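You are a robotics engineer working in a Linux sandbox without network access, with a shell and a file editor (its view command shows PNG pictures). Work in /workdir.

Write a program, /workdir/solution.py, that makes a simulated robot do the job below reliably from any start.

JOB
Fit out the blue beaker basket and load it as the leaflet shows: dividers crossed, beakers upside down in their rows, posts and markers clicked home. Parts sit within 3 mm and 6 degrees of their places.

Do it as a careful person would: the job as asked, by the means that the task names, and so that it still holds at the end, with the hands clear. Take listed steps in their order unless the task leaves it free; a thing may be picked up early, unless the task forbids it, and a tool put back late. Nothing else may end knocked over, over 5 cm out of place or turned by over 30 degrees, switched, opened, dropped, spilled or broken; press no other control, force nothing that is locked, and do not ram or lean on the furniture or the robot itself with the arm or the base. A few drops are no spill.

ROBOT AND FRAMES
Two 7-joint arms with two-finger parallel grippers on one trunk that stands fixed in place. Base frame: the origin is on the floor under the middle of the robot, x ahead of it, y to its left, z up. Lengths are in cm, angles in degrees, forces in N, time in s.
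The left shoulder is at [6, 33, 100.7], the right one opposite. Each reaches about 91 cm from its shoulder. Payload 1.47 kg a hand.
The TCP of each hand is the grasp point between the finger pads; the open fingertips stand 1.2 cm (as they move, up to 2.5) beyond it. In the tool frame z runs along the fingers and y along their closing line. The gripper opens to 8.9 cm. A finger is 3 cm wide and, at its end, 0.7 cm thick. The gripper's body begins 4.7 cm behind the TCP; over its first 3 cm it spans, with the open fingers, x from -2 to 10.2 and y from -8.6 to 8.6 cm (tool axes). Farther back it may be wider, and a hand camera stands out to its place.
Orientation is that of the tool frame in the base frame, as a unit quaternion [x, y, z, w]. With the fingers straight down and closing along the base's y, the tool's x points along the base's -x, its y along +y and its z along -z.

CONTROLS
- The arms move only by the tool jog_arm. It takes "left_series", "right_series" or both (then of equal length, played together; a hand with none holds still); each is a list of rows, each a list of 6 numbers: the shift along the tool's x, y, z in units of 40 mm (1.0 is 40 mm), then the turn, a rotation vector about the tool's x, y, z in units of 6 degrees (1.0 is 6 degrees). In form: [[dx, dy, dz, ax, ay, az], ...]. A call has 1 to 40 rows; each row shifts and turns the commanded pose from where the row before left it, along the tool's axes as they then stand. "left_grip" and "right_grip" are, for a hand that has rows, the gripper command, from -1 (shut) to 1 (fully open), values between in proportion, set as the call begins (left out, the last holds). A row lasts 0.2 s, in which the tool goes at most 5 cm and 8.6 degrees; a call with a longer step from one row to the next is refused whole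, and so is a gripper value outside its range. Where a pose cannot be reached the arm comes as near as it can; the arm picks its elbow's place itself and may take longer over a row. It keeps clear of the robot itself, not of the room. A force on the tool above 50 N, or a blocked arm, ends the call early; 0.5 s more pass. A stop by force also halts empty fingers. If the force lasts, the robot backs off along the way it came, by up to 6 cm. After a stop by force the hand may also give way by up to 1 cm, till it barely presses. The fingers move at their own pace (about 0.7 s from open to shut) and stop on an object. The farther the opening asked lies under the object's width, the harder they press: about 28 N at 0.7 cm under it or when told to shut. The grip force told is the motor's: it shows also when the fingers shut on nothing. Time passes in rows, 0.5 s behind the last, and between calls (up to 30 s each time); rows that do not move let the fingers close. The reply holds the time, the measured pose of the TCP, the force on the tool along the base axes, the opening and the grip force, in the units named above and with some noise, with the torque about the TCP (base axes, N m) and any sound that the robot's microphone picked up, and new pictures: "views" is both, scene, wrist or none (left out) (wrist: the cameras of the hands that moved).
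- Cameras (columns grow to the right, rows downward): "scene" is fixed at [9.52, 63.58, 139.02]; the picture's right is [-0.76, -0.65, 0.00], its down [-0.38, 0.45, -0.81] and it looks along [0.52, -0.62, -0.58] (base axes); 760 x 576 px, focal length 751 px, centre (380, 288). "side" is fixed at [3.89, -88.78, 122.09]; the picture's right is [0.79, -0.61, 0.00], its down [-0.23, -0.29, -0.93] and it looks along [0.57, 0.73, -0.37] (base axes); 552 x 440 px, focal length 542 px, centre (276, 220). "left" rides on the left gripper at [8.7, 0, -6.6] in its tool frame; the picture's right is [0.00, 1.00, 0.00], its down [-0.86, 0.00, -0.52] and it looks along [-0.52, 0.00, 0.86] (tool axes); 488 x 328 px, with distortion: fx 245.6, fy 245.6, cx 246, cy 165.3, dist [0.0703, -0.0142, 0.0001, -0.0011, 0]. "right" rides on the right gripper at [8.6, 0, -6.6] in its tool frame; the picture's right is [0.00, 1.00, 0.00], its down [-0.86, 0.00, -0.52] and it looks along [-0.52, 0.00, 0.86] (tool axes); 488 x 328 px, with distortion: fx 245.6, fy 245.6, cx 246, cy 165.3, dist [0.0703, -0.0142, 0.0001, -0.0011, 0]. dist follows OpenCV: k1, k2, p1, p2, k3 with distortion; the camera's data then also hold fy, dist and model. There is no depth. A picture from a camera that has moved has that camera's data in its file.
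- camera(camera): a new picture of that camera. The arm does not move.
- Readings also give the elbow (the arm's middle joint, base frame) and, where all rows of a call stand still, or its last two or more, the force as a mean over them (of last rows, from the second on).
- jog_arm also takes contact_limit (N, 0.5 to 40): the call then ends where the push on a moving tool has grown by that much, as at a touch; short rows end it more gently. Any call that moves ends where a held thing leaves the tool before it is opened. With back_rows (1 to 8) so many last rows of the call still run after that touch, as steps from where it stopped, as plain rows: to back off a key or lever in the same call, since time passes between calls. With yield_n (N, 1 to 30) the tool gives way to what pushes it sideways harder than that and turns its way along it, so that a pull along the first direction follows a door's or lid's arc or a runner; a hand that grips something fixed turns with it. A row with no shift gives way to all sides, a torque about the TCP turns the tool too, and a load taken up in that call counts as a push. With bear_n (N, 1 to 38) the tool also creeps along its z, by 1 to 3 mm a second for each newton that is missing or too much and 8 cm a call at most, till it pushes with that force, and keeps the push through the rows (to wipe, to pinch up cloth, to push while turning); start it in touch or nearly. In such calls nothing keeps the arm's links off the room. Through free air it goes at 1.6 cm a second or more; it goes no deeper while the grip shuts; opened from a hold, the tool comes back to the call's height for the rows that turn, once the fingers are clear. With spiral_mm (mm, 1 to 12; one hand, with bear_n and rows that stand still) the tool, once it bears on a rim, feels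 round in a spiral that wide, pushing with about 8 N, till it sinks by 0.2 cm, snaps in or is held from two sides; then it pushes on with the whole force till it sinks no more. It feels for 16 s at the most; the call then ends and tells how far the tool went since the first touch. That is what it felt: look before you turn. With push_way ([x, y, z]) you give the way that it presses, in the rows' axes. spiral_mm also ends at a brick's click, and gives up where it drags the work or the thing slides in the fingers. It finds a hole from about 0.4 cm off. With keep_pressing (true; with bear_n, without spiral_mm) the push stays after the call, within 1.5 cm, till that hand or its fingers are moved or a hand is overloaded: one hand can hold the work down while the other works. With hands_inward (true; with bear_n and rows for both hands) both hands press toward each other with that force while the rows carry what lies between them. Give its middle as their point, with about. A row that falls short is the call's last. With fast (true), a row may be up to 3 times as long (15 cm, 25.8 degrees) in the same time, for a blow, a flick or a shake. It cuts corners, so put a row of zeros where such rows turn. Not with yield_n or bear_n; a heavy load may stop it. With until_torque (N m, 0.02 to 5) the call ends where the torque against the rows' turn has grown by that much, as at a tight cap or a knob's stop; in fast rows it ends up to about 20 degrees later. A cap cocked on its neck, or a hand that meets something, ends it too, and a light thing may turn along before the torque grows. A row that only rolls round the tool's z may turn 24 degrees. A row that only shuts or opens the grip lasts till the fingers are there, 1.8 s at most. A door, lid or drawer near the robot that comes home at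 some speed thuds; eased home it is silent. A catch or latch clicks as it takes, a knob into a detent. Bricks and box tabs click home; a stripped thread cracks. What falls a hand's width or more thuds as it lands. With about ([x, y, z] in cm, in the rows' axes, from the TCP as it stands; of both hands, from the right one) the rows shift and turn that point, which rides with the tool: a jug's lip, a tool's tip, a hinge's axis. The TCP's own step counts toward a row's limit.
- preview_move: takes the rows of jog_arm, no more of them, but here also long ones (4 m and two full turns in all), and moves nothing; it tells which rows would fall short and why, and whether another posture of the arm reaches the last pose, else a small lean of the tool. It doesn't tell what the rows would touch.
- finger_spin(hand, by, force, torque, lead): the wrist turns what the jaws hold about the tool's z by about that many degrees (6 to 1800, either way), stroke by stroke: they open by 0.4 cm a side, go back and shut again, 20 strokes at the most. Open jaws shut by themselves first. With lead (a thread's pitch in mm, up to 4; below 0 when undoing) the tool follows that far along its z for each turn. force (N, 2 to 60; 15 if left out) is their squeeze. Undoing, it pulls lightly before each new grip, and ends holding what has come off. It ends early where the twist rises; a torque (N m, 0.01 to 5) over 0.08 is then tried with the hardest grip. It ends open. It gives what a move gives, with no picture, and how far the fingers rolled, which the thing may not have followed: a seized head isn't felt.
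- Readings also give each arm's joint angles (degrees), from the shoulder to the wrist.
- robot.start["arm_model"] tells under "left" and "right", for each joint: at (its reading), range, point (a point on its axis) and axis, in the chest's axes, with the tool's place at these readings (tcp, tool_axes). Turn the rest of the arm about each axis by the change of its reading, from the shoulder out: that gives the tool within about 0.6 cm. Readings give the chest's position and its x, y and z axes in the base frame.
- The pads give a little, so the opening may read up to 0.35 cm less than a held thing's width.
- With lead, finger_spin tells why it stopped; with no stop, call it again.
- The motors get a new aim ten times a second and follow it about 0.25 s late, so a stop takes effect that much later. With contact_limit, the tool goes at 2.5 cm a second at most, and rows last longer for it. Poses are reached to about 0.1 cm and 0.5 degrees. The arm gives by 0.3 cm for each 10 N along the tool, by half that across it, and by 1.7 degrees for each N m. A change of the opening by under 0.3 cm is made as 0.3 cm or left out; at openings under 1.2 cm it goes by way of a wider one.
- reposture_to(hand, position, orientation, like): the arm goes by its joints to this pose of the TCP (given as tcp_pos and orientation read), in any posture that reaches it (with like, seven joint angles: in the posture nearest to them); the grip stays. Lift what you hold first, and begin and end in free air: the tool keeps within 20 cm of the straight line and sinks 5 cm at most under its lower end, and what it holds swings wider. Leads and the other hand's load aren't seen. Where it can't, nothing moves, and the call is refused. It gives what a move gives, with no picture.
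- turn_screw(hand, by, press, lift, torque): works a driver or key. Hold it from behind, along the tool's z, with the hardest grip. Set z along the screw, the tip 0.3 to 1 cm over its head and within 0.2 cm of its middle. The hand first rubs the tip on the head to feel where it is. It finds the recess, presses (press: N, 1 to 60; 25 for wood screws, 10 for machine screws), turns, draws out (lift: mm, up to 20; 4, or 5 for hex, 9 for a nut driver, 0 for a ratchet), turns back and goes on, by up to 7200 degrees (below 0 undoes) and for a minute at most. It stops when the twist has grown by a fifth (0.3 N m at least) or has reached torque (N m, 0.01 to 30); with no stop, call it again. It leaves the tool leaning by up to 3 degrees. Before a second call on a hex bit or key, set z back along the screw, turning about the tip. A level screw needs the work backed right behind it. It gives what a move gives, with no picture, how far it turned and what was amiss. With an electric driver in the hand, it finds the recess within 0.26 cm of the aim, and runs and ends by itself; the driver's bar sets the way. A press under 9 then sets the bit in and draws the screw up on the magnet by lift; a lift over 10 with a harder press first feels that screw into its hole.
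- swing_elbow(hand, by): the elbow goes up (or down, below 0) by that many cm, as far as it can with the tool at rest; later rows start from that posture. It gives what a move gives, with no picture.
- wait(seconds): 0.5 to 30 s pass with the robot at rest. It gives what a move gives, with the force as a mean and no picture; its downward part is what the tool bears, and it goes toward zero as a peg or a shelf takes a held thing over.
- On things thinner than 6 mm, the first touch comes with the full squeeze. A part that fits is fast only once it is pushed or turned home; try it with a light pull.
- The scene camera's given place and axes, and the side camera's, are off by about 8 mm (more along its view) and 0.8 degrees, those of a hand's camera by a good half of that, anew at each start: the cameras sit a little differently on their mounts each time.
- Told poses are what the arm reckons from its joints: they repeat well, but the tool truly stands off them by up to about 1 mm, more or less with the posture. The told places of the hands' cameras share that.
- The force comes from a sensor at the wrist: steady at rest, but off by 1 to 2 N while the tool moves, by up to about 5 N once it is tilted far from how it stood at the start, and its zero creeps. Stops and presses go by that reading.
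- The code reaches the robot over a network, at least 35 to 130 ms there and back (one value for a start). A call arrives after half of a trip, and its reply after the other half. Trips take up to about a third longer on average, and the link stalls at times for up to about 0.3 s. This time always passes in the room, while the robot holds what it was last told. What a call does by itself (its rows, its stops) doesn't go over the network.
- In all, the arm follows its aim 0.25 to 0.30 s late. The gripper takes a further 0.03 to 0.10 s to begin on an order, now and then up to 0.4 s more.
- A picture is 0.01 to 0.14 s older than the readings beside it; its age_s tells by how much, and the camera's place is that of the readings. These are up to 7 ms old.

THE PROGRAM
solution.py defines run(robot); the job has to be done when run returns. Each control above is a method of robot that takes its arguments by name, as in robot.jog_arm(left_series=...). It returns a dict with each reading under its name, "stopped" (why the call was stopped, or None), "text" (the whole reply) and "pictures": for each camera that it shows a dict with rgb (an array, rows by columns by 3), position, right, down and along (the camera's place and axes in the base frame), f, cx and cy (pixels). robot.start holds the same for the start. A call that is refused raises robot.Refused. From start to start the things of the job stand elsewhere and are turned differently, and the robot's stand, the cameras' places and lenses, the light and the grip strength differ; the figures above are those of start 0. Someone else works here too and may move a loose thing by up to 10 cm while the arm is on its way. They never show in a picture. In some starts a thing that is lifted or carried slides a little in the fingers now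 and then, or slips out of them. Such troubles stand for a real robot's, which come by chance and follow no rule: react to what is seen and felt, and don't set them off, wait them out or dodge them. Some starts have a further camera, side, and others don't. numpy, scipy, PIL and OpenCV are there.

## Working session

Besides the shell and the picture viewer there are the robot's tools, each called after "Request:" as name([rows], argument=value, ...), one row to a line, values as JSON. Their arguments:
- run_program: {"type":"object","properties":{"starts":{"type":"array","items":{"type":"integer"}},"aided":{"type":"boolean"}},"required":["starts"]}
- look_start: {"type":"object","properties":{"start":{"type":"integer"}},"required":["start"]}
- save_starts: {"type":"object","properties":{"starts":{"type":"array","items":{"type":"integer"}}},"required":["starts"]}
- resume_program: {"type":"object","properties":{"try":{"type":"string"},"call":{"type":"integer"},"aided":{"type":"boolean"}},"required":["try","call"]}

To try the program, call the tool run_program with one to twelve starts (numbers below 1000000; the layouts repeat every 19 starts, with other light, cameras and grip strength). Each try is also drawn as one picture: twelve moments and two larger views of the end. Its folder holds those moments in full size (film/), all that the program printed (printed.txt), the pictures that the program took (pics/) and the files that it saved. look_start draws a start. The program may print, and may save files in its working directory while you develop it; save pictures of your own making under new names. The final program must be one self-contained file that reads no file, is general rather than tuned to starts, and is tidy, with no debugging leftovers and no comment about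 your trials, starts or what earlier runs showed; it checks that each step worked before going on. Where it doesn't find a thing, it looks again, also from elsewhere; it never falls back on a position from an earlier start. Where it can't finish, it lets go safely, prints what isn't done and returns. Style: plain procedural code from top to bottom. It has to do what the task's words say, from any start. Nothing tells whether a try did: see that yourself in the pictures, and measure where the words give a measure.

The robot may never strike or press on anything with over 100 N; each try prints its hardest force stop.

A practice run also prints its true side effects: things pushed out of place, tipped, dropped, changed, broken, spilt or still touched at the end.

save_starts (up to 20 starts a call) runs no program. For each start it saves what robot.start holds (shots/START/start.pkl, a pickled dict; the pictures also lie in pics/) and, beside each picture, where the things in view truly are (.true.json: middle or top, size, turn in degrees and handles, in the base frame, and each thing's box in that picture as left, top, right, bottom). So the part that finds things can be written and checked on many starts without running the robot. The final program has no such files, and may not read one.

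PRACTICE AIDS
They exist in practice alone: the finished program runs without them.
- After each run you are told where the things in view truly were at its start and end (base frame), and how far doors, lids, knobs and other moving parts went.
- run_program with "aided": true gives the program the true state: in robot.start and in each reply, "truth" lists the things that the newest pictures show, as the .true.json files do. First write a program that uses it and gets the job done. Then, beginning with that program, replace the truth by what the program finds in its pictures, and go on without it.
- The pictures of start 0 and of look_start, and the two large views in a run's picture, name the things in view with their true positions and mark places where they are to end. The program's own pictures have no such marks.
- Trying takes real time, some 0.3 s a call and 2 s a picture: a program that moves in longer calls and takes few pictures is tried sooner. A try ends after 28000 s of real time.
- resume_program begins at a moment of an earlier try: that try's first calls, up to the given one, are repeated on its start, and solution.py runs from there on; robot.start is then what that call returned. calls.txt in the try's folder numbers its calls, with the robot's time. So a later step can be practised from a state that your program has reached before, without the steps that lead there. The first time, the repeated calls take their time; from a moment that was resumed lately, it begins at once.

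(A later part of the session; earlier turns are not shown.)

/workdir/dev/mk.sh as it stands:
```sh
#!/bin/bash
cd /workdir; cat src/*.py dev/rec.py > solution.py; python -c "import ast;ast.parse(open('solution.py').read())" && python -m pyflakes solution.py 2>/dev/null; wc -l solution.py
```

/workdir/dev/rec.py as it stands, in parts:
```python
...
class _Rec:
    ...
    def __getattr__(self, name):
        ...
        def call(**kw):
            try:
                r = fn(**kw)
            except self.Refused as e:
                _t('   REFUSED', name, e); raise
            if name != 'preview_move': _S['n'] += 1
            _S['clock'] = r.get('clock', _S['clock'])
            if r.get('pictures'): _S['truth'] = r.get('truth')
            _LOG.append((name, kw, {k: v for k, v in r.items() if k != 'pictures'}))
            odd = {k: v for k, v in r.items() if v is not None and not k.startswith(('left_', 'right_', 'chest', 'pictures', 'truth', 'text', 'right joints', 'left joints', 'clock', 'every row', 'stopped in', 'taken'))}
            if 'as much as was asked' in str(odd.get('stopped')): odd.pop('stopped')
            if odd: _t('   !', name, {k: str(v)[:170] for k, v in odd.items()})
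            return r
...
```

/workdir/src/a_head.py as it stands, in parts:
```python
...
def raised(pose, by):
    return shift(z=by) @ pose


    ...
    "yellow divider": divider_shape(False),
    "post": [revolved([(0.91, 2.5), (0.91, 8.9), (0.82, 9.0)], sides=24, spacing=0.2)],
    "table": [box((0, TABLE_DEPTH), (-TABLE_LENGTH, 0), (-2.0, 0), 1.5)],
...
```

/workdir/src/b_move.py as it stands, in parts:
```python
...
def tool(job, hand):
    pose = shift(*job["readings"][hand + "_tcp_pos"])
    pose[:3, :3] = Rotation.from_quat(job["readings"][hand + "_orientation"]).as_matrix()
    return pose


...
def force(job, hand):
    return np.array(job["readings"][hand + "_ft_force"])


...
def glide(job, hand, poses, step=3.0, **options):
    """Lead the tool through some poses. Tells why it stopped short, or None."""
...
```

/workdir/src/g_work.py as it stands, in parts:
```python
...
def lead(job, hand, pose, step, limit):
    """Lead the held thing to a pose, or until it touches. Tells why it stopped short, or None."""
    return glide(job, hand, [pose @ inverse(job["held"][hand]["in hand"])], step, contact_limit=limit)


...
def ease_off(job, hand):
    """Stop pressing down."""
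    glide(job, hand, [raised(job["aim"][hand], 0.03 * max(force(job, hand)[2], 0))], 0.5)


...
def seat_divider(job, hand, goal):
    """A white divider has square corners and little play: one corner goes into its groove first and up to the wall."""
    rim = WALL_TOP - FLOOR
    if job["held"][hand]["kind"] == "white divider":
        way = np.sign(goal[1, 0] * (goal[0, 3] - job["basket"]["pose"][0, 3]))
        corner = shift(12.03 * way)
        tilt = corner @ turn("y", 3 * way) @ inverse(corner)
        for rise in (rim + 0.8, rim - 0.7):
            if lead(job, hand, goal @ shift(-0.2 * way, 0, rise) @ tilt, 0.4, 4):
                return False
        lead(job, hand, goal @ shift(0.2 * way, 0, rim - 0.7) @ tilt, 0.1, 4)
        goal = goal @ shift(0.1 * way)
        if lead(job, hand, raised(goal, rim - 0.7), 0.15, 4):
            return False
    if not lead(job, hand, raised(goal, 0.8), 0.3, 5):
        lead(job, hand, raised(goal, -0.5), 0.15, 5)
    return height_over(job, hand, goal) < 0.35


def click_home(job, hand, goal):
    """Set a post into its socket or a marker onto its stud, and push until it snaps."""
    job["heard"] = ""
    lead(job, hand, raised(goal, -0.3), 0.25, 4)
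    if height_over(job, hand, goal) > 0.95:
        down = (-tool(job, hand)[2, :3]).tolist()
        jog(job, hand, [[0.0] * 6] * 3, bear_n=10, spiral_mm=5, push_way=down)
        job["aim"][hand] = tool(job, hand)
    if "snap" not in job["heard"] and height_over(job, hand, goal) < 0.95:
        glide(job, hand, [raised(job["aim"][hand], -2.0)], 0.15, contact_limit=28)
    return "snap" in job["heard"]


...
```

View /workdir/runs/007_start13/film.png

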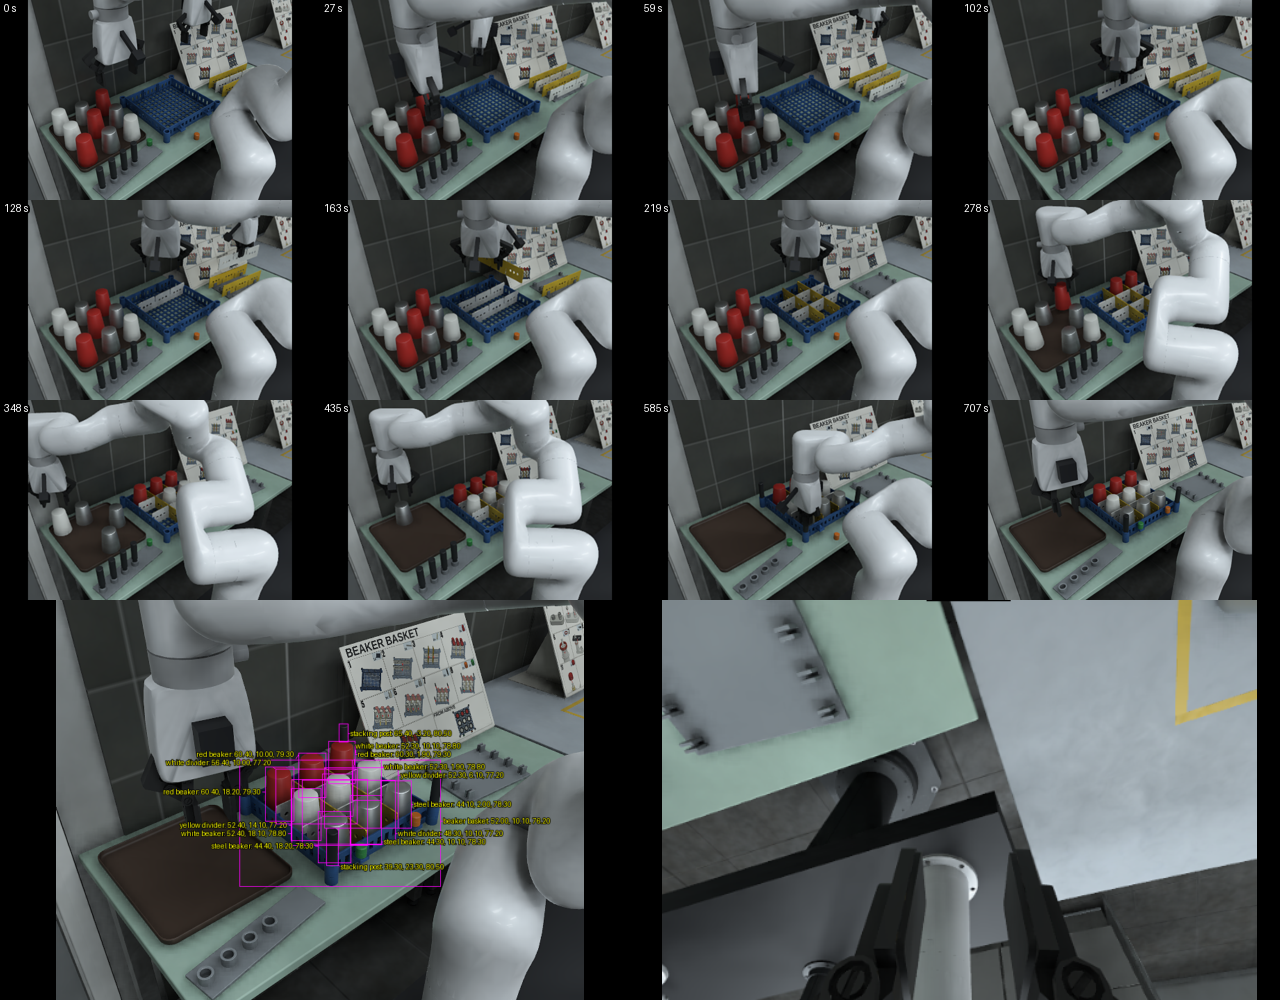

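```bash
cd /workdir; sed 's/  */ /g; s/\[ /[/g' runs/007_start13/trace.txt | cut -c1-190 | awk 'NR<=125'
```

```text
[7 20s] pic 0 right look_about
[9 22s] pic 1 right look_about
[11 27s] pic 2 right look_about
[15 37s] pic 3 left look_about
[17 38s] pic 4 left look_about
[19 43s] pic 5 left look_about
[19 43s] fit seat_camera fingers q 0.66 [-0.19 -0.05 0.13 0. 0. 0. ] 
[19 43s] fit seat_camera fingers q 0.68 [-0.14 -0.07 0.19 0. 0. 0. ] 
[19 43s] fit measure_basket basket q 0.92 [0.04 -0.11 -0.04 -0.1 0.03 0.01] vs true [-0.16 0.03 -0.07] tilt 0
[19 43s] fit measure_basket basket q 0.85 [0.25 0.03 -0.01 -0.3 -0.93 -0.02] vs true [0.1 0.07 -0.08] tilt 0
[19 43s] fit measure_basket basket q 0.93 [-0.13 0.05 0.12 0.32 0.54 0.1 ] vs true [-0.03 0.12 0.04] tilt 0
[19 43s] fit measure_basket basket q 0.94 [-0.02 -0.01 -0. 0.11 0.04 0.18] vs true [-0.05 0.11 0.04] tilt 0
[19 43s] fit measure_basket basket q 0.88 [-0.12 -0.09 -0.04 -0.51 0.33 -0.15] vs true [-0.17 0.02 -0.01] tilt 0
[19 43s] calibrate [52.09 9.99 74. ] -0.13 mismatch 1.1
[21 48s] pic 6 left look_about
[23 51s] pic 7 left look_about
[25 53s] pic 8 left look_about
[28 59s] pic 9 right look_about
[30 62s] pic 10 right look_about
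[30 62s] search red beaker 3 [66.8 30.9 74.4] [57.6 39.5 74.4] [48.4 48. 74.4]
[30 62s] search white beaker 3 [57.7 48. 74.4] [48.4 31. 74.4] [66.9 48. 74.4]
[30 62s] search steel beaker 3 [57.6 31. 74.4] [66.9 39.5 74.4] [48.4 39.5 74.4]
[30 62s] search post 4 [36. 46.1 74.6] [37.3 37.8 74.6] [36.7 41.9 74.6] [35.4 50.2 74.6]
[30 62s] search yellow divider 2 [50.1 -24.8 74.6] [42.1 -24.1 74.6]
[30 62s] search white divider 2 [46.1 -24.4 74.6] [38.1 -23.7 74.6]
[30 62s] search orange marker 1 [33.2 14.4 74. ]
[30 62s] search green marker 1 [41. 29.1 74.6]
[30 62s] PLAN white divider right pitch 0 yaw -96->-90 cost 0.1 from [38.1 -23.7 74.6]
[34 83s] pic 11 right take
[34 83s] fit take white divider q 0.87 [0.02 -0.03 0. 0. 0. -0.35] vs true [-0.06 -0.1 0.01] tilt 0
[35 86s] glide take r 5 err [-0.01 -0.04 -0.03 -0.24 0.09 0.05] F [-0.6 -0.3 0.1] T [0.05 -0.08 -0.01] w 2.15
[36 86s] grip 0.3 24.6
[41 93s] pic 12 right look_before_placing
[41 93s] fit follow_basket basket q 0.88 [0.02 0. 0. 0. 0. -0.05] vs true [-0.04 -0.01 0. ] tilt 0
[41 93s] rim 0.76
[43 102s] pic 13 left watch
[43 102s] fit watch basket q 0.92 [-0.04 -0.13 0.02 -0.08 -0.1 0.01] vs true [-0.08 -0.14 0.02] tilt 0
[43 102s] fit look_before_placing white divider q 0.89 [0.07 0.02 0.02 0.03 -0.05 0.28] vs true [0.09 -0.06 -0.02] tilt 0
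[44 104s] glide lead r 4 err [-0.01 -0.04 -0.09 -0.45 0.1 0.06] F [0. 0.2 -0.4] T [-0.03 0. -0.01] w 0.3
[45 105s] glide lead r 4 err [0. -0.1 -0.09 -0.29 0.1 -0.02] F [0. 0.1 -0.5] T [0.01 -0.04 -0.02] w 0.3
[46 106s] glide lead r 4 err [-0.01 -0.12 -0.13 -0.45 0.1 -0.02] F [0.1 -1.6 -0.3] T [-0.06 -0.04 -0.04] w 0.3
[47 108s] glide lead r 4 err [0.04 -0.02 -0.12 -0.29 0.03 -0.02] F [-0.1 -0.1 -0.3] T [0. 0. -0.01] w 0.3
[48 110s] glide lead r 5 err [0.01 -0.03 -0.14 -0.29 0.03 -0.02] F [-0.1 -0.1 -0.3] T [0.02 0. 0. ] w 0.3
[49 113s] glide lead r 5 STOP err [0. -0.04 0.49 -0.13 0.03 0.07] F [0. 0.1 0.4] T [0.11 -0.01 -0.02] w 0.3
[49 113s] SEAT True off [0. 0.05 -0.01] F [0. 0.1 0.4] []
[52 116s] PLAN white divider right pitch 0 yaw -96->-90 cost 0.1 from [46.1 -24.4 74.6]
[57 122s] pic 14 right take
[57 122s] fit take white divider q 0.92 [0.02 -0.02 0. 0. 0. -0.53] vs true [0.01 -0.04 0.01] tilt 0
[58 124s] glide take r 5 err [-0.06 -0.01 -0.04 -0.32 0.02 0.12] F [-0.1 -0.2 -0.3] T [0.03 -0.01 -0.01] w 2.18
[59 125s] grip 0.3 24.5
[64 132s] pic 15 right look_before_placing
[64 132s] fit follow_basket basket q 0.85 [-0.01 0.1 0. 0. 0. 0.11] vs true [-0.05 -0. 0. ] tilt 0
[64 132s] rim 0.75
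[66 133s] pic 16 left watch
[66 133s] fit watch basket q 0.91 [-0.02 -0.02 -0.03 0.07 -0.09 0.1 ] vs true [-0.07 -0.02 -0.03] tilt 0
[66 133s] fit look_before_placing white divider q 0.73 [0.03 0.02 -0.01 0.12 0.07 0.21] vs true [0.05 -0.02 0.02] tilt 0
[67 134s] glide lead r 4 err [-0.06 -0.03 0.05 -0.01 -0.03 -0.14] F [-0.2 -0.1 -0.2] T [0. -0.02 0. ] w 0.3
[68 136s] glide lead r 4 err [-0.03 -0.06 -0.01 -0.17 -0.19 -0.15] F [-0.1 -0.1 -0.1] T [0.02 -0.05 0.02] w 0.3
[69 137s] glide lead r 4 err [-0.04 0.03 0.05 0.07 -0.11 -0.15] F [-0.2 1.9 0.6] T [0.05 -0.04 0. ] w 0.3
[70 139s] glide lead r 4 err [-0.01 -0.06 -0.04 -0.09 -0.04 -0.15] F [-0.3 -0.6 -0.2] T [0.01 0. 0.01] w 0.3
[71 141s] glide lead r 5 err [0. -0.09 -0.04 -0.01 0.04 -0.15] F [-0.1 -0.4 -0.2] T [0.05 -0.03 0.04] w 0.3
[72 144s] glide lead r 5 STOP err [-0.02 -0.06 0.51 0.15 0.04 -0.15] F [-0.7 -0.7 0.6] T [0.06 -0.02 0.02] w 0.3
[72 144s] SEAT True off [-0.02 -0.15 0.01] F [-0.7 -0.7 0.6] []
[75 147s] PLAN yellow divider right pitch 0 yaw -95->0 cost 0.2 from [50.1 -24.8 74.6]
[80 152s] pic 17 right take
[80 152s] fit take yellow divider q 0.89 [-0.07 -0. 0. 0. 0. -0.64] vs true [0.04 -0.04 0.01] tilt 0
[81 155s] glide take r 5 err [0.01 0.01 0.11 -0.16 0.01 0.11] F [-0.2 -0.3 0.2] T [0.03 -0.02 0.01] w 2.18
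[82 156s] grip 0.3 24.4
[87 164s] pic 18 right look_before_placing
[87 164s] fit follow_basket basket q 0.86 [-0. -0.14 0. 0. 0. 0.09] vs true [0.05 -0.04 0. ] tilt 0
[87 164s] rim 0.71
[89 165s] pic 19 left watch
[89 165s] fit watch basket q 0.89 [-0.02 -0.07 -0.01 0.04 -0.11 0.11] vs true [0.03 -0.1 -0. ] tilt 0
[89 165s] fit look_before_placing yellow divider q 0.90 [0.08 0.02 -0.05 0.04 -0.1 0.15] vs true [-0.03 0.04 0.06] tilt 0
[90 170s] glide lead r 5 err [-0.03 0.01 -0.04 -0.16 -0.17 -0.17] F [-0.5 -0.1 -0.3] T [0.02 -0.08 0.03] w 0.3
[91 173s] glide lead r 5 STOP err [0.01 -0.01 0.58 -0.16 -0.17 -0.17] F [-0.7 -0.5 0.3] T [-0.01 -0.07 0.07] w 0.3
[91 173s] SEAT True off [0.03 -0.02 0.08] F [-0.7 -0.5 0.3] []
[94 176s] PLAN yellow divider right pitch 0 yaw -96->0 cost 0.3 from [42.1 -24.1 74.6]
[99 182s] pic 20 right take
[99 182s] fit take yellow divider q 0.87 [-0.01 0.11 0. 0. 0. -0.52] vs true [0.01 -0.04 0.01] tilt 0
[100 185s] glide take r 5 err [0.01 -0.08 0.05 -0.23 0.26 -0.14] F [-0.2 -0.3 0.2] T [0.05 -0.02 0. ] w 2.18
[101 186s] grip 0.3 24.9
[106 194s] pic 21 right look_before_placing
[106 194s] fit follow_basket basket q 0.88 [-0.07 -0.04 0. 0. 0. 0.13] vs true [-0.02 -0.08 0. ] tilt 0
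[106 194s] rim 0.79
[108 195s] pic 22 left watch
[108 195s] fit watch basket q 0.89 [0.02 -0.03 -0.02 0.06 -0.09 -0.03] vs true [-0. -0.11 -0.02] tilt 0
[108 195s] fit look_before_placing yellow divider q 0.92 [0.05 0.01 -0.12 0.01 0.15 0.07] vs true [-0.08 0.03 0.12] tilt 0
[109 198s] glide lead r 5 STOP err [-0.01 0.06 2.89 -0.24 0.06 -0.22] F [-0.8 -0.4 -0.8] T [0.05 -0.1 0. ] w 0.3
[109 198s] SEAT False off [-0.01 0.03 3.69] F [-0.8 -0.4 -0.8] []
[112 200s] pic 23 right look_before_placing
[112 200s] fit follow_basket basket q 0.86 [0.06 0.05 0. 0. 0. -0.21] vs true [-0.06 -0.03 0. ] tilt 0
[112 200s] rim 0.77
[114 201s] pic 24 left watch
[114 201s] fit watch basket q 0.88 [0.02 -0.07 -0.03 0.06 -0.08 0.05] vs true [-0.04 -0.1 -0.03] tilt 0
[114 201s] fit look_before_placing yellow divider q 0.91 [0. 0.01 0.03 -0.08 -0.3 0. ] vs true [-0.06 0.02 0.09] tilt 0
[115 206s] glide lead r 5 err [-0.02 -0.01 0.2 0.07 -0.23 0.33] F [-0.4 -0.3 0.1] T [0.07 -0.04 -0.02] w 0.3
[116 209s] glide lead r 5 STOP err [-0.04 -0.01 0.6 0.07 -0.12 0.33] F [-0.3 -0.1 1. ] T [0.03 0.05 0. ] w 0.3
[116 209s] SEAT True off [-0.03 -0. 0.1 ] F [-0.3 -0.1 1. ] []
[119 212s] PLAN red beaker left pitch 0 yaw -20->-70 cost 0.0 from [48.4 48. 74.4]
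[124 223s] pic 25 left take
[124 223s] fit take red beaker q 0.93 [0.05 -0.04 0. 0. 0. -0. ] vs true [0.06 -0.06 -0.04] tilt 180
[125 226s] glide take l 5 err [0.01 0.03 -0.14 0.02 0.11 -0.14] F [0.3 0.1 0. ] T [0. 0.04 0. ] w 6.4
[126 227s] grip 4.77 27.6
[129 234s] glide travel l err [0.05 0.1 -0.3 -0. 0.31 -0.16] F [-0.1 -0.1 -0.6] T [0.02 -0.01 0. ] w 4.77
[131 235s] pic 26 left look_before_placing
[131 235s] fit follow_basket basket q 0.78 [0.01 0.02 0. 0. 0. 0.14] vs true [-0.05 -0.01 0. ] tilt 0
[131 235s] rim 0.82
[131 235s] fit look_before_placing red beaker q 0.59 [0.09 0. -0.03 0.07 -0.27 0. ] vs true [0.02 -0.07 0.01] tilt 180
[132 239s] glide lead l 4 err [-0.09 -0.15 0.1 0.03 -0.07 0.28] F [0.1 -0.4 -0.7] T [0.05 0.01 0. ] w 4.77
[133 242s] glide lead l 3 STOP err [-0.12 -0.12 0.66 -0.06 -0. 0.18] F [0. -0.1 0.3] T [0.02 0. 0. ] w 4.77
[133 242s] SEAT True off [-0.12 -0.13 0.06] F [0. -0.1 0.3] []
[136 245s] PLAN red beaker left pitch 0 yaw -30->-60 cost 0.0 from [57.6 39.5 74.4]
[139 249s] pic 27 left take
[139 249s] fit take red beaker q 0.90 [-0.03 -0.07 0. 0. 0. -0. ] vs true [0.02 -0.07 -0.04] tilt 180
[140 252s] glide take l 5 err [0.04 0. 0.02 -0.11 0.03 -0.34] F [0.3 -0.1 -0.1] T [0.02 0.05 0. ] w 6.36
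[141 253s] grip 4.88 27.7
[145 259s] pic 28 left look_before_placing
[145 259s] fit follow_basket basket q 0.75 [0.02 -0.02 0. 0. 0. -0.1 ] vs true [-0.03 -0.03 0. ] tilt 0
[145 259s] rim 0.75
[145 259s] fit look_before_placing red beaker q 0.67 [0.1 -0. 0.01 0.1 -0.46 -0. ] vs true [-0.04 0.06 0.14] tilt 180
[146 263s] glide lead l 4 err [-0.05 -0. 0. 0.06 0.25 0.11] F [0. -0.1 -0.4] T [0.02 -0.02 -0.01] w 4.85
[147 265s] glide lead l 3 STOP err [-0.01 -0.07 0.76 0.06 0.25 0.11] F [-0.2 -0.1 0.5] T [-0.02 -0.04 0. ] w 4.85
[147 265s] SEAT True off [-0.05 -0.06 0.16] F [-0.2 -0.1 0.5] []
[150 268s] PLAN red beaker left pitch 5 yaw -40->-50 cost 0.0 from [66.8 30.9 74.4]
```

```bash
cd /workdir && cat > dev/tr.sh <<'EOF'
#!/bin/bash
# tr.sh run [from [to]] : compact trace
sed 's/  */ /g; s/\[ /[/g; s/ \]/]/g; s/look_before_placing/lbp/g; s/follow_basket //; s/\b0\.\([0-9]\)/.\1/g' /workdir/runs/$1*/trace.txt | awk -v a=${2:-0} -v b=${3:-99999} '{n=substr($1,2)+0; if(n>=a && n<=b) print}' | cut -c1-200
EOF
chmod +x dev/tr.sh; dev/tr.sh 007 150 275 | grep -E "PLAN|SEAT|lbp .*beaker|rim|TROUBLE|!" | tail -24;  dev/tr.sh 007 260 | grep -v " pic "
```

```text
[190 332s] rim .83
[190 332s] fit lbp white beaker q .74 [.05 0. -.18 .09 -0. -0.] vs true [.06 -.01 .01] tilt 180
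[192 338s] SEAT True off [-.01 .07 .06] F [.5 .1 .3] []
[195 342s] PLAN white beaker left pitch 5 yaw -30->-60 cost .5 from [66.9 48. 74.4]
[205 359s] rim .89
[205 359s] fit lbp white beaker q .74 [.09 -0. -.1 .16 -.29 -.01] vs true [-.07 -.01 .11] tilt 180
[207 366s] SEAT True off [.14 .23 .14] F [.1 -.1 .2] []
[210 369s] PLAN steel beaker left pitch -10 yaw -90->-130 cost 1.5 from [57.6 31. 74.4]
[222 389s] rim .80
[222 389s] fit lbp steel beaker q .84 [.11 0. -.09 .13 -.16 .02] vs true [-.02 .01 .12] tilt 180
[224 396s] SEAT True off [-.02 -.02 .13] F [.1 0. .2] []
[227 399s] PLAN steel beaker left pitch 0 yaw -80->-120 cost 1.6 from [48.4 39.5 74.4]
[238 417s] rim .77
[238 417s] fit lbp steel beaker q .78 [.1 0. -.08 -.04 -.11 0.] vs true [-0. .02 .07] tilt 180
[240 424s] SEAT True off [.09 .03 .1] F [0. -.2 .4] []
[243 427s] PLAN steel beaker left pitch 5 yaw -30->-50 cost 1.7 from [66.9 39.5 74.4]
[254 446s] rim .92
[254 446s] fit lbp steel beaker q .81 [.12 -0. -.07 .03 -.34 -.01] vs true [.01 .03 .11] tilt 180
[256 452s] SEAT True off [0. .05 .15] F [.1 0. -.2] []
[259 456s] PLAN post left pitch 30 yaw -50->-90 cost 1.7 from [35.4 50.2 74.6]
[270 474s] rim .61
[272 481s] ! jog_arm {'stopped': 'stopped in row 3 (left hand): it sank and bears again, or is held from two sides; the commanded pose is now the measured one', 'the left tool went since the first tou
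[273 484s] ! jog_arm {'heard': 'snap'}
[273 484s] SEAT True off [-.01 -.18 .09] F [-9.4 4.9 24.9] ['snap']
[263 462s] fit take post q .75 [.02 .04 0. 0. 0. 0.] vs true [.02 -.05 0.] tilt 0
[264 465s] glide take l 5 err [.09 -0. -.05 -.1 -.18 -.1] F [.3 0. 0.] T [0. .04 -.03] w 3.07
[265 466s] grip 1.89 27.8
[270 474s] fit basket q .59 [-.01 .13 0. 0. 0. .09] vs true [-.04 .03 0.] tilt 0
[270 474s] rim .61
[270 474s] fit lbp post q .78 [.1 -.03 -.19 .3 .04 -.11] vs true [-.03 .13 .09] tilt 0
[271 477s] glide lead l 4 STOP err [-.08 -.01 2.7 -.1 .14 -.21] F [0. -.1 -.2] T [.03 0. -.01] w 1.89
[272 481s] ! jog_arm {'stopped': 'stopped in row 3 (left hand): it sank and bears again, or is held from two sides; the commanded pose is now the measured one', 'the left tool went since the first tou
[273 484s] ! jog_arm {'heard': 'snap'}
[273 484s] glide click_home l 28 err [.09 .01 1.85 -.82 -.09 -.31] F [-9.4 4.9 24.9] T [-.13 .43 -.13] w 1.89
[273 484s] SEAT True off [-.01 -.18 .09] F [-9.4 4.9 24.9] ['snap']
[274 485s] glide ease_off l err [.08 .01 1.1 -.85 -.06 -.23] F [-5.9 3.4 15.3] T [-.2 .25 -.13] w 1.89
[276 488s] PLAN post left pitch 0 yaw -60->-80 cost .0 from [37.3 37.8 74.6]
[280 494s] fit take post q .82 [-.02 -.06 0. 0. 0. -0.] 
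[281 497s] glide take l 5 err [.18 .02 .14 .1 -.06 -.11] F [-.1 -.1 -.1] T [.03 -.01 0.] w 3.03
[282 498s] grip 1.92 27.2
[287 504s] fit basket q .82 [-.02 -.11 0. 0. 0. -.04] vs true [-.05 .02 0.] tilt 0
[287 504s] rim .88
[287 504s] fit lbp post q .78 [.18 -.01 -.19 .32 .11 -.01] 
[288 509s] glide lead l 4 STOP err [.09 -.03 .62 .01 .17 -.09] F [-.5 .7 .6] T [.03 -.01 -.01] w 1.89
[289 512s] ! jog_arm {'heard': 'snap'}
[289 512s] glide click_home l 28 err [.06 .02 1.47 -.09 .07 -0.] F [-8.1 -.4 21.2] T [0. .37 -.01] w 1.92
[289 512s] SEAT True off [.11 -.02 -.21] F [-8.1 -.4 21.2] ['snap']
[290 513s] glide ease_off l err [.06 .01 .83 -.09 .07 .16] F [-3.8 .3 12.1] T [-.01 .22 0.] w 1.92
[292 516s] PLAN post left pitch 0 yaw -60->-120 cost .0 from [36.7 41.9 74.6]
[297 522s] fit take post q .77 [.03 -.04 0. 0. 0. -0.] 
[298 525s] glide take l 5 err [-.02 -.06 -.07 .26 -.02 -.01] F [.1 -.2 -.1] T [.03 .03 -.01] w 3.03
[299 526s] grip 1.89 28.2
[304 533s] fit basket q .77 [.1 -.11 0. 0. 0. -.21] vs true [.05 -.09 0.] tilt 0
[304 533s] rim .79
[304 533s] fit lbp post q .82 [.26 -0. -.09 -0. .12 -0.] 
[305 536s] glide lead l 4 STOP err [-.02 .15 2.79 -.11 -.36 .3] F [.1 .2 -.2] T [-.02 .02 -.01] w 1.89
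[306 554s] ! jog_arm {'the left tool went since the first touch': '[.32, .62, -.13]'}
[307 558s] ! jog_arm {'heard': 'snap'}
[307 558s] glide click_home l 28 err [.11 0. .89 0. 0. .1] F [-8.1 1.5 23.1] T [.19 .32 .01] w 1.89
[307 558s] SEAT True off [.47 .69 -.87] F [-8.1 1.5 23.1] ['snap']
[310 562s] PLAN post left pitch 0 yaw -50->-90 cost .0 from [36. 46.1 74.6]
[313 567s] fit take post q .81 [.04 -.04 0. 0. 0. 0.] vs true [.08 -.06 0.] tilt 0
[314 570s] glide take l 5 err [-.08 .04 -.25 .01 -.51 -.01] F [.2 -.5 .1] T [.07 .04 0.] w 3.03
[315 571s] grip 1.89 28.1
[320 576s] fit basket q .87 [.23 .17 0. 0. 0. -.57] vs true [-.02 -.11 0.] tilt 0
[320 576s] rim .88
[320 576s] fit lbp post q .79 [.12 -.02 -.09 .27 .37 -0.] vs true [-.03 -.02 .16] tilt 1
[321 579s] glide lead l 4 STOP err [-.07 -.04 2.75 .2 .26 .22] F [.6 -.2 .2] T [.1 -.01 -.01] w 1.89
[322 582s] ! jog_arm {'stopped': 'stopped in row 3 (left hand): it sank and bears again, or is held from two sides; the commanded pose is now the measured one', 'the left tool went since the first tou
[323 586s] ! jog_arm {'heard': 'snap'}
[323 586s] glide click_home l 28 STOP err [-.01 0. 1.36 -0. -0. -0.] F [-3.3 -.6 2.5] T [.08 -.13 0.] w 1.89
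[323 586s] SEAT True off [-.14 -.05 -.4] F [-3.3 -.6 2.5] ['snap']
[326 589s] PLAN orange marker right pitch 10 yaw 10->-1 cost 2.5 from [33.2 14.4 74.]
[331 609s] fit take orange marker q .90 [-.05 -.05 0. 0. 0. 0.] 
[332 612s] glide take r 5 err [-.11 -.1 -.25 -.14 -.14 -.2] F [0. -.2 .5] T [.02 .02 -.02] w 3.18
[333 613s] grip 1.96 28.1
[338 618s] fit basket q .82 [.05 .04 0. 0. 0. .11] vs true [.03 -.07 0.] tilt 0
[338 618s] rim .81
[338 618s] fit lbp orange marker q .80 [-.14 0. .16 -.01 -.04 0.] 
[339 622s] glide lead r 4 STOP err [-.04 -.12 1.1 -.02 -.25 -.32] F [.5 .5 .4] T [-.03 .06 -.04] w 1.96
[340 625s] ! jog_arm {'heard': 'snap'}
[340 625s] glide click_home r 28 err [.09 .08 .93 .09 -.46 .24] F [-1.8 -5.2 20.] T [-.16 -.17 -.11] w 1.96
[340 625s] SEAT True off [.09 -.04 -.25] F [-1.8 -5.2 20.] ['snap']
[341 626s] glide ease_off r err [.1 .07 .34 .2 -.12 .36] F [2.3 -.3 7.3] T [0. -.14 -.05] w 1.96
[343 629s] PLAN green marker left pitch -10 yaw 150->179 cost 2.5 from [41. 29.1 74.6]
[345 643s] glide travel r err [.33 .01 -.02 .14 .33 .17] F [-.4 -.1 0.] T [0. -.05 -.01] w 3.15
[350 651s] fit take green marker q .77 [-.05 .02 0. 0. 0. -0.] 
[351 654s] glide take l 5 err [-0. -.06 0. -.04 .03 .12] F [-.4 -.9 .3] T [.13 -.03 .02] w 3.03
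[352 656s] grip 1.96 27.7
[357 661s] fit basket q .64 [-.17 -.04 0. 0. 0. .03] vs true [-.04 -.01 0.] tilt 0
[357 661s] rim .70
[357 661s] fit lbp green marker q .68 [.01 0. -.02 -.01 .05 0.] 
[358 665s] glide lead l 4 STOP err [.1 .06 .4 .04 .18 -0.] F [-.2 -1.1 1.2] T [.12 .05 .01] w 1.96
[359 668s] ! jog_arm {'heard': 'snap'}
[359 668s] glide click_home l 28 STOP err [-.03 -.01 1.85 .11 -0. .01] F [-1.4 -.4 1.8] T [.1 .05 .03] w 1.96
[359 668s] SEAT True off [.06 .06 -.05] F [-1.4 -.4 1.8] ['snap']
```

```bash
cd /workdir && python - <<'EOF'
p='src/g_work.py'; s=open(p).read()
s=s.replace('''    glide(job, hand, [raised(job["aim"][hand], 0.03 * max(force(job, hand)[2], 0))], 0.5)
''','''    if np.linalg.norm(force(job, hand)) > 4:
        glide(job, hand, [tool(job, hand)], 0.5)
''')
s=s.replace("lead(job, hand, raised(goal, -0.3), 0.25, 4)","lead(job, hand, raised(goal, 0.3), 0.25, 10)")
s=s.replace('''raised(job["aim"][hand], -2.0)], 0.15, contact_limit=28)''','''raised(job["aim"][hand], -2.6)], 0.2, contact_limit=28)''')
s=s.replace("if not lead(job, hand, raised(goal, 0.8), 0.3, 5):","if not lead(job, hand, raised(goal, 0.8), 0.3, 7):")
open(p,'w').write(s)
p='src/a_head.py'; s=open(p).read()
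s=s.replace("[(0.91, 2.5), (0.91, 8.9), (0.82, 9.0)]","[(0.93, 2.5), (0.93, 8.9), (0.84, 9.0)]")
open(p,'w').write(s)
p='dev/rec.py'; s=open(p).read()
s=s.replace("if name != 'preview_move': _S['n'] += 1","_S['n'] += 1")
s=s.replace("""if 'as much as was asked' in str(odd.get('stopped')): odd.pop('stopped')""","""if 'as much as was asked' in str(odd.get('stopped')): odd.pop('stopped')
            if 'stopped' in odd: odd['stopped'] = odd['stopped'].split('hand): ')[-1].split('; the commanded')[0]""")
open(p,'w').write(s)
EOF
dev/mk.sh
```

```text
1321 solution.py
```

Request:
run_program(starts=[19,20,24,30,35,37], aided=true)

```text
start 19: the program ran to its end; ended at 545 s after 346 calls; force stops 0; side effects: corner post is still touched; picture: runs/008_start19/film.png
truly, at the start (base frame, cm): beaker basket middle [61.8, -5.0, 76.2], turned -90.0 degrees; yellow divider middle [57.8, -38.5, 77.3], turned -85.0 degrees; white divider middle [53.9, -38.9, 77.3], turned -85.0 degrees; yellow divider middle [49.9, -39.2, 77.3], turned -85.0 degrees; white divider middle [45.9, -39.6, 77.3], turned -85.0 degrees; red beaker middle [66.9, 24.0, 79.2], turned 90.0 degrees; red beaker middle [57.7, 32.5, 79.2], turned 90.0 degrees; red beaker middle [76.0, 15.4, 79.2], turned 90.0 degrees; white beaker middle [57.6, 15.5, 78.7], turned 90.0 degrees; white beaker middle [76.1, 32.4, 78.7], turned 90.0 degrees; white beaker middle [66.9, 32.5, 78.7], turned 90.0 degrees; steel beaker middle [76.1, 23.9, 78.2], turned 90.0 degrees; steel beaker middle [66.8, 15.5, 78.2], turned 90.0 degrees; steel beaker middle [57.7, 24.0, 78.2], turned 90.0 degrees; stacking post middle [47.5, 35.2, 79.1], turned 85.0 degrees; stacking post middle [47.1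, 31.0, 79.1], turned 85.0 degrees
truly, at the end (base frame, cm): beaker basket middle [61.9, -4.9, 76.2], turned -90.0 degrees; yellow divider middle [62.2, -0.9, 77.2], turned 0.0 degrees; white divider middle [66.2, -4.9, 77.2], turned -90.0 degrees; yellow divider middle [62.3, -8.9, 77.2], turned 0.0 degrees; white divider middle [58.2, -4.9, 77.2], turned -90.0 degrees; red beaker middle [70.7, -13.1, 79.3], turned 59.0 degrees; red beaker middle [70.1, -4.7, 79.3], turned 59.0 degrees; red beaker middle [70.2, 3.4, 79.3], turned 81.0 degrees; white beaker middle [62.3, -12.9, 78.8], turned 20.0 degrees; white beaker middle [62.2, 3.1, 78.8], turned 60.0 degrees; white beaker middle [62.0, -4.9, 78.8], turned 51.0 degrees; steel beaker middle [54.2, 3.0, 78.3], turned 71.0 degrees; steel beaker middle [54.2, -12.9, 78.3], turned 63.0 degrees; steel beaker middle [54.2, -5.0, 78.3], turned 64.0 degrees; stacking post middle [47.5, 35.2, 79.1], turned 85.0 degrees; stacking post middle [47.1, 31.0, 79.1], turned 85.0 degrees
post: no clear way within reach
Not done: post, post, post, post, orange marker, green marker
cpu 39 real 577 calls 346 pics 45

start 20: the program ran to its end; ended at 716 s after 415 calls; force stops 0; side effects: none; picture: runs/008_start20/film.png
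truly, at the start (base frame, cm): beaker basket middle [56.8, 0.0, 76.2], turned -90.0 degrees; yellow divider middle [52.8, -33.5, 77.3], turned -75.0 degrees; white divider middle [48.9, -34.5, 77.3], turned -75.0 degrees; yellow divider middle [45.1, -35.6, 77.3], turned -75.0 degrees; white divider middle [41.2, -36.6, 77.3], turned -75.0 degrees; red beaker middle [61.6, 28.8, 79.2], turned 88.0 degrees; red beaker middle [52.6, 37.6, 79.2], turned 88.0 degrees; red beaker middle [70.5, 20.1, 79.2], turned 88.0 degrees; white beaker middle [52.1, 20.6, 78.7], turned 88.0 degrees; white beaker middle [71.0, 37.1, 78.7], turned 88.0 degrees; white beaker middle [61.8, 37.3, 78.7], turned 88.0 degrees; steel beaker middle [70.8, 28.6, 78.2], turned 88.0 degrees; steel beaker middle [61.3, 20.3, 78.2], turned 88.0 degrees; steel beaker middle [52.4, 29.1, 78.2], turned 88.0 degrees; stacking post middle [42.7, 39.5, 79.1], turned 90.0 degrees; stacking post middle [42.7, 35.3, 79.1], turned 90.0 degrees
truly, at the end (base frame, cm): beaker basket middle [56.4, 0.0, 76.2], turned -90.0 degrees; yellow divider middle [56.8, 4.0, 77.2], turned 0.0 degrees; white divider middle [60.8, 0.0, 77.2], turned -90.0 degrees; yellow divider middle [56.8, -4.0, 77.2], turned 0.0 degrees; white divider middle [52.8, 0.0, 77.2], turned -90.0 degrees; red beaker middle [64.7, -8.0, 79.3], turned 57.0 degrees; red beaker middle [64.8, 8.1, 79.3], turned 59.0 degrees; red beaker middle [64.9, 0.1, 79.3], turned 69.0 degrees; white beaker middle [56.9, 0.0, 78.8], turned 69.0 degrees; white beaker middle [56.8, -8.0, 78.8], turned 49.0 degrees; white beaker middle [56.8, 8.2, 78.8], turned 59.0 degrees; steel beaker middle [48.7, 8.2, 78.3], turned 58.0 degrees; steel beaker middle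 [48.7, 0.1, 78.3], turned 58.0 degrees; steel beaker middle [48.6, -8.1, 78.3], turned 48.0 degrees; stacking post middle [69.8, -13.1, 80.5], turned 89.0 degrees; stacking post middle [43.6, 13.2, 80.5], turned 60.0 degrees
The basket is fitted out and loaded.
cpu 69 real 760 calls 415 pics 59

start 24: the program ran to its end; ended at 729 s after 428 calls; force stops 0; side effects: none; picture: runs/008_start24/film.png
truly, at the start (base frame, cm): beaker basket middle [55.3, -9.6, 76.2], turned -89.0 degrees; yellow divider middle [53.7, -44.1, 77.3], turned -75.0 degrees; white divider middle [49.8, -45.1, 77.3], turned -75.0 degrees; yellow divider middle [46.0, -46.1, 77.3], turned -75.0 degrees; white divider middle [42.1, -47.1, 77.3], turned -75.0 degrees; red beaker middle [62.7, 19.3, 79.2], turned 90.0 degrees; red beaker middle [53.5, 27.8, 79.2], turned 90.0 degrees; red beaker middle [72.0, 10.9, 79.2], turned 90.0 degrees; white beaker middle [53.6, 10.8, 78.7], turned 90.0 degrees; white beaker middle [71.9, 27.9, 78.7], turned 90.0 degrees; white beaker middle [62.7, 27.8, 78.7], turned 90.0 degrees; steel beaker middle [71.9, 19.4, 78.2], turned 90.0 degrees; steel beaker middle [62.8, 10.8, 78.2], turned 90.0 degrees; steel beaker middle [53.5, 19.3, 78.2], turned 90.0 degrees; stacking post middle [43.5, 29.5, 79.1], turned 88.0 degrees; stacking post middle [43.3, 25.3, 79.1], turned 88.0 degrees
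truly, at the end (base frame, cm): beaker basket middle [55.1, -9.5, 76.2], turned -89.0 degrees; yellow divider middle [55.4, -5.4, 77.2], turned 1.0 degrees; white divider middle [59.4, -9.4, 77.2], turned -89.0 degrees; yellow divider middle [55.6, -13.5, 77.2], turned 1.0 degrees; white divider middle [51.5, -9.5, 77.2], turned -89.0 degrees; red beaker middle [63.6, -9.6, 79.3], turned 61.0 degrees; red beaker middle [63.7, -17.1, 79.3], turned 49.0 degrees; red beaker middle [63.3, -1.2, 79.3], turned 82.0 degrees; white beaker middle [55.5, -17.5, 78.8], turned 62.0 degrees; white beaker middle [55.4, -1.5, 78.8], turned 64.0 degrees; white beaker middle [55.5, -9.5, 78.8], turned 52.0 degrees; steel beaker middle [47.1, -1.6, 78.3], turned -8.0 degrees; steel beaker middle [47.4, -9.7, 78.3], turned 62.0 degrees; steel beaker middle [47.8, -17.8, 78.3], turned 69.0 degrees; stacking post middle [42.0, 3.3, 80.5], turned 50.0 degrees; stacking post middle [42.6, -23.0, 80.5], turned 39.0 degrees
The basket is fitted out and loaded.
cpu 62 real 743 calls 428 pics 57

start 30: the program ran to its end; ended at 536 s after 380 calls; force stops 0; side effects: none; picture: runs/008_start30/film.png
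truly, at the start (base frame, cm): beaker basket middle [66.8, 0.0, 76.2], turned -90.0 degrees; yellow divider middle [63.4, -37.9, 77.3], turned -98.0 degrees; white divider middle [59.4, -37.3, 77.3], turned -98.0 degrees; yellow divider middle [55.5, -36.7, 77.3], turned -98.0 degrees; white divider middle [51.5, -36.2, 77.3], turned -98.0 degrees; red beaker middle [73.1, 28.5, 79.2], turned 90.0 degrees; red beaker middle [64.0, 37.1, 79.2], turned 90.0 degrees; red beaker middle [82.3, 20.0, 79.2], turned 90.0 degrees; white beaker middle [63.9, 20.1, 78.7], turned 90.0 degrees; white beaker middle [82.4, 37.0, 78.7], turned 90.0 degrees; white beaker middle [73.2, 37.0, 78.7], turned 90.0 degrees; steel beaker middle [82.3, 28.5, 78.2], turned 90.0 degrees; steel beaker middle [73.1, 20.0, 78.2], turned 90.0 degrees; steel beaker middle [63.9, 28.6, 78.2], turned 90.0 degrees; stacking post middle [52.7, 39.5, 79.1], turned 90.0 degrees; stacking post middle [52.7, 35.3, 79.1], turned 90.0 degrees
truly, at the end (base frame, cm): beaker basket middle [66.8, 0.2, 76.2], turned -90.0 degrees; yellow divider middle [63.3, -37.9, 77.3], turned -99.0 degrees; white divider middle [71.1, 0.3, 77.2], turned -90.0 degrees; yellow divider middle [55.5, -36.7, 77.3], turned -99.0 degrees; white divider middle [53.4, -36.5, 78.1], turned -99.0 degrees; red beaker middle [73.1, 28.5, 79.2], turned 90.0 degrees; red beaker middle [64.0, 37.1, 79.2], turned 90.0 degrees; red beaker middle [82.3, 20.0, 79.2], turned 90.0 degrees; white beaker middle [63.9, 20.1, 78.7], turned 90.0 degrees; white beaker middle [82.4, 37.0, 78.7], turned 90.0 degrees; white beaker middle [73.2, 37.0, 78.7], turned 90.0 degrees; steel beaker middle [82.3, 28.5, 78.2], turned 90.0 degrees; steel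 beaker middle [73.1, 20.0, 78.2], turned 90.0 degrees; steel beaker middle [63.9, 28.6, 78.2], turned 90.0 degrees; stacking post middle [52.7, 39.5, 79.1], turned 90.0 degrees; stacking post middle [52.7, 35.3, 79.1], turned 90.0 degrees
white divider: lost
white divider: not found
white divider: not found
white divider: moved
white divider: not found
white divider: lost
Not done: white divider, yellow divider, yellow divider, red beaker, red beaker, red beaker, white beaker, white beaker, white beaker, steel beaker, steel beaker, steel beaker, post, post, post, post, orange marker, green marker
cpu 83 real 535 calls 380 pics 71

start 35: the program ran to its end; ended at 1328 s after 793 calls; force stops 0; side effects: none; picture: runs/008_start35/film.png
truly, at the start (base frame, cm): beaker basket middle [51.8, -10.0, 76.2], turned -90.0 degrees; yellow divider middle [48.6, -47.1, 77.3], turned -107.0 degrees; white divider middle [44.8, -46.0, 77.3], turned -107.0 degrees; yellow divider middle [41.0, -44.8, 77.3], turned -107.0 degrees; white divider middle [37.2, -43.6, 77.3], turned -107.0 degrees; red beaker middle [57.6, 19.5, 79.2], turned 90.0 degrees; red beaker middle [48.4, 28.0, 79.2], turned 90.0 degrees; red beaker middle [66.8, 11.0, 79.2], turned 90.0 degrees; white beaker middle [48.4, 11.0, 78.7], turned 90.0 degrees; white beaker middle [66.8, 28.0, 78.7], turned 90.0 degrees; white beaker middle [57.6, 28.0, 78.7], turned 90.0 degrees; steel beaker middle [66.8, 19.5, 78.2], turned 90.0 degrees; steel beaker middle [57.6, 11.0, 78.2], turned 90.0 degrees; steel beaker middle [48.4, 19.5, 78.2], turned 90.0 degrees; stacking post middle [37.7, 29.5, 79.1], turned 90.0 degrees; stacking post middle [37.7, 25.3, 79.1], turned 90.0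 degrees
truly, at the end (base frame, cm): beaker basket middle [51.9, -9.6, 76.2], turned -90.0 degrees; yellow divider middle [52.2, -5.5, 77.2], turned 0.0 degrees; white divider middle [48.2, -9.6, 77.2], turned -90.0 degrees; yellow divider middle [52.2, -13.6, 77.2], turned 0.0 degrees; white divider middle [56.2, -9.6, 77.2], turned -90.0 degrees; red beaker middle [60.9, -18.1, 79.3], turned 61.0 degrees; red beaker middle [60.4, -9.5, 79.3], turned 61.0 degrees; red beaker middle [60.2, -1.4, 79.3], turned 79.0 degrees; white beaker middle [52.2, -17.6, 78.8], turned 60.0 degrees; white beaker middle [52.2, -1.5, 78.8], turned 59.0 degrees; white beaker middle [52.2, -9.6, 78.8], turned 51.0 degrees; steel beaker middle [44.3, -1.5, 78.3], turned 110.0 degrees; steel beaker middle [44.2, -17.7, 78.3], turned 61.0 degrees; steel beaker middle [44.2, -9.7, 78.3], turned 60.0 degrees; stacking post middle [53.8, -35.8, 74.9], turned 180.0 degrees; stacking post middle [39.3, -43.9, 75.6], turned -33.0 degrees
white divider: lost
yellow divider: lost
post: lost
post: lost
post: not found
post: not found
post: not found
post: not found
post: not found
post: not found
Not done: post, post, orange marker, green marker
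cpu 132 real 1167 calls 793 pics 157

start 37: the program ran to its end; ended at 561 s after 346 calls; force stops 0; side effects: none; picture: runs/008_start37/film.png
truly, at the start (base frame, cm): beaker basket middle [40.8, -4.2, 76.2], turned -90.0 degrees; yellow divider middle [40.8, -39.5, 77.3], turned -84.0 degrees; white divider middle [36.8, -39.9, 77.3], turned -84.0 degrees; yellow divider middle [32.8, -40.3, 77.3], turned -84.0 degrees; white divider middle [28.8, -40.7, 77.3], turned -84.0 degrees; red beaker middle [49.5, 24.4, 79.2], turned 90.0 degrees; red beaker middle [40.3, 32.9, 79.2], turned 90.0 degrees; red beaker middle [58.7, 15.9, 79.2], turned 90.0 degrees; white beaker middle [40.3, 15.9, 78.7], turned 90.0 degrees; white beaker middle [58.7, 32.9, 78.7], turned 90.0 degrees; white beaker middle [49.5, 32.9, 78.7], turned 90.0 degrees; steel beaker middle [58.7, 24.4, 78.2], turned 90.0 degrees; steel beaker middle [49.5, 15.9, 78.2], turned 90.0 degrees; steel beaker middle [40.3, 24.4, 78.2], turned 90.0 degrees; stacking post middle [27.7, 34.5, 79.1], turned 90.0 degrees; stacking post middle [27.7, 30.3, 79.1], turned 90.0 degrees
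truly, at the end (base frame, cm): beaker basket middle [40.8, -4.2, 76.2], turned -90.0 degrees; yellow divider middle [41.1, -8.2, 77.2], turned 0.0 degrees; white divider middle [45.1, -4.2, 77.2], turned -90.0 degrees; yellow divider middle [35.5, -40.2, 76.2], turned -85.0 degrees; white divider middle [37.1, -4.1, 77.2], turned -90.0 degrees; red beaker middle [49.5, 24.4, 79.2], turned 90.0 degrees; red beaker middle [40.3, 32.9, 79.2], turned 90.0 degrees; red beaker middle [58.7, 15.9, 79.2], turned 90.0 degrees; white beaker middle [40.3, 15.9, 78.7], turned 90.0 degrees; white beaker middle [58.7, 32.9, 78.7], turned 90.0 degrees; white beaker middle [49.5, 32.9, 78.7], turned 90.0 degrees; steel beaker middle [58.7, 24.4, 78.2], turned 90.0 degrees; steel beaker middle [49.5, 15.9, 78.2], turned 90.0 degrees; steel beaker middle [40.3, 24.4, 78.2], turned 90.0 degrees; stacking post middle [27.7, 34.5, 79.1], turned 90.0 degrees; stacking post middle [27.7, 30.3, 79.1], turned 90.0 degrees
yellow divider: lost
yellow divider: moved
yellow divider: not found
yellow divider: not found
yellow divider: not found
yellow divider: not found
Not done: yellow divider, red beaker, red beaker, red beaker, white beaker, white beaker, white beaker, steel beaker, steel beaker, steel beaker, post, post, post, post, orange marker, green marker
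cpu 67 real 562 calls 346 pics 80
```

```bash
cd /workdir; for r in 30 35 37; do echo == $r; dev/tr.sh 008_start$r | grep -B5 -A1 -E "TROUBLE (put|take) lost" | grep -vE " pic |fit take|glide take" | cut -c1-230; done
```

```text
== 30
[76 124s] grip .29 24.9
[79 127s] ! jog_arm {'stopped': 'the held thing left the tool'}
[79 127s] glide travel r STOP err [-.09 -.07 .11 -.17 -.15 -.18] F [-.3 -.1 .3] T [.01 -.05 -.02] w .0
[79 127s] travel put right stopped in row 3 (right hand): the held thing left the tool; the commanded pose is now the measured one [63.11 .01 87.1]
[81 129s] TROUBLE put lost
--
[282 417s] PLAN white divider left pitch 0 yaw 90->90 cost .1 from [45.1 26.2 74.6]
[291 438s] grip .0 22.1
[293 441s] TROUBLE take lost
== 35
[50 79s] grip .29 25.4
[53 82s] ! jog_arm {'stopped': 'the held thing left the tool'}
[53 82s] glide travel r STOP err [-.04 .07 -6.03 .2 -.28 .13] F [-.3 -.4 -.1] T [.05 -.05 0.] w .0
[53 82s] travel put right stopped in row 1 (right hand): the held thing left the tool; the commanded pose is now the measured one [56.08 -9.89 87.03]
[55 84s] TROUBLE put lost
--
[175 255s] grip .29 24.5
[176 257s] ! jog_arm {'stopped': 'the held thing left the tool'}
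[178 259s] TROUBLE take lost
[180 263s] glide travel l err [.31 .06 .16 .02 .23 -.17] F [.3 -.2 0.] T [.02 .04 .01] w 8.88
--
[428 698s] fit basket q .60 [0. -0. 0. 0. 0. -0.] vs true [-.03 .07 -.01] tilt 0
[428 698s] rim .73
[432 707s] ! jog_arm {'stopped': 'the held thing left the tool', 'heard': 'thud'}
[432 707s] glide travel r STOP err [-11.52 -8.8 1.35 8.97 -.04 -17.25] F [-.7 -.8 -.4] T [.1 -.1 .03] w .0
[432 707s] travel put right stopped in row 10 (right hand): the held thing left the tool; the commanded pose is now the measured one [65.17 -21.91 89.21]
[434 710s] TROUBLE put lost
--
[503 824s] fit basket q .59 [.02 .03 0. 0. 0. .05] vs true [-.01 .07 -.01] tilt 0
[503 824s] rim .72
[503 824s] fit basket q .59 [0. 0. 0. 0. 0. 0.] vs true [-.01 .07 -.01] tilt 0
[503 824s] rim .72
[510 839s] TROUBLE put lost
== 37
[121 181s] grip .29 24.7
[125 184s] ! jog_arm {'stopped': 'the held thing left the tool'}
[125 184s] glide travel r STOP err [-8.29 -39.2 .08 -.51 .09 -82.62] F [0. -1. .6] T [.17 0. -.01] w .0
[125 184s] travel put right stopped in row 1 (right hand): the held thing left the tool; the commanded pose is now the measured one [41.25 -.15 87.12]
[127 187s] TROUBLE put lost
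```

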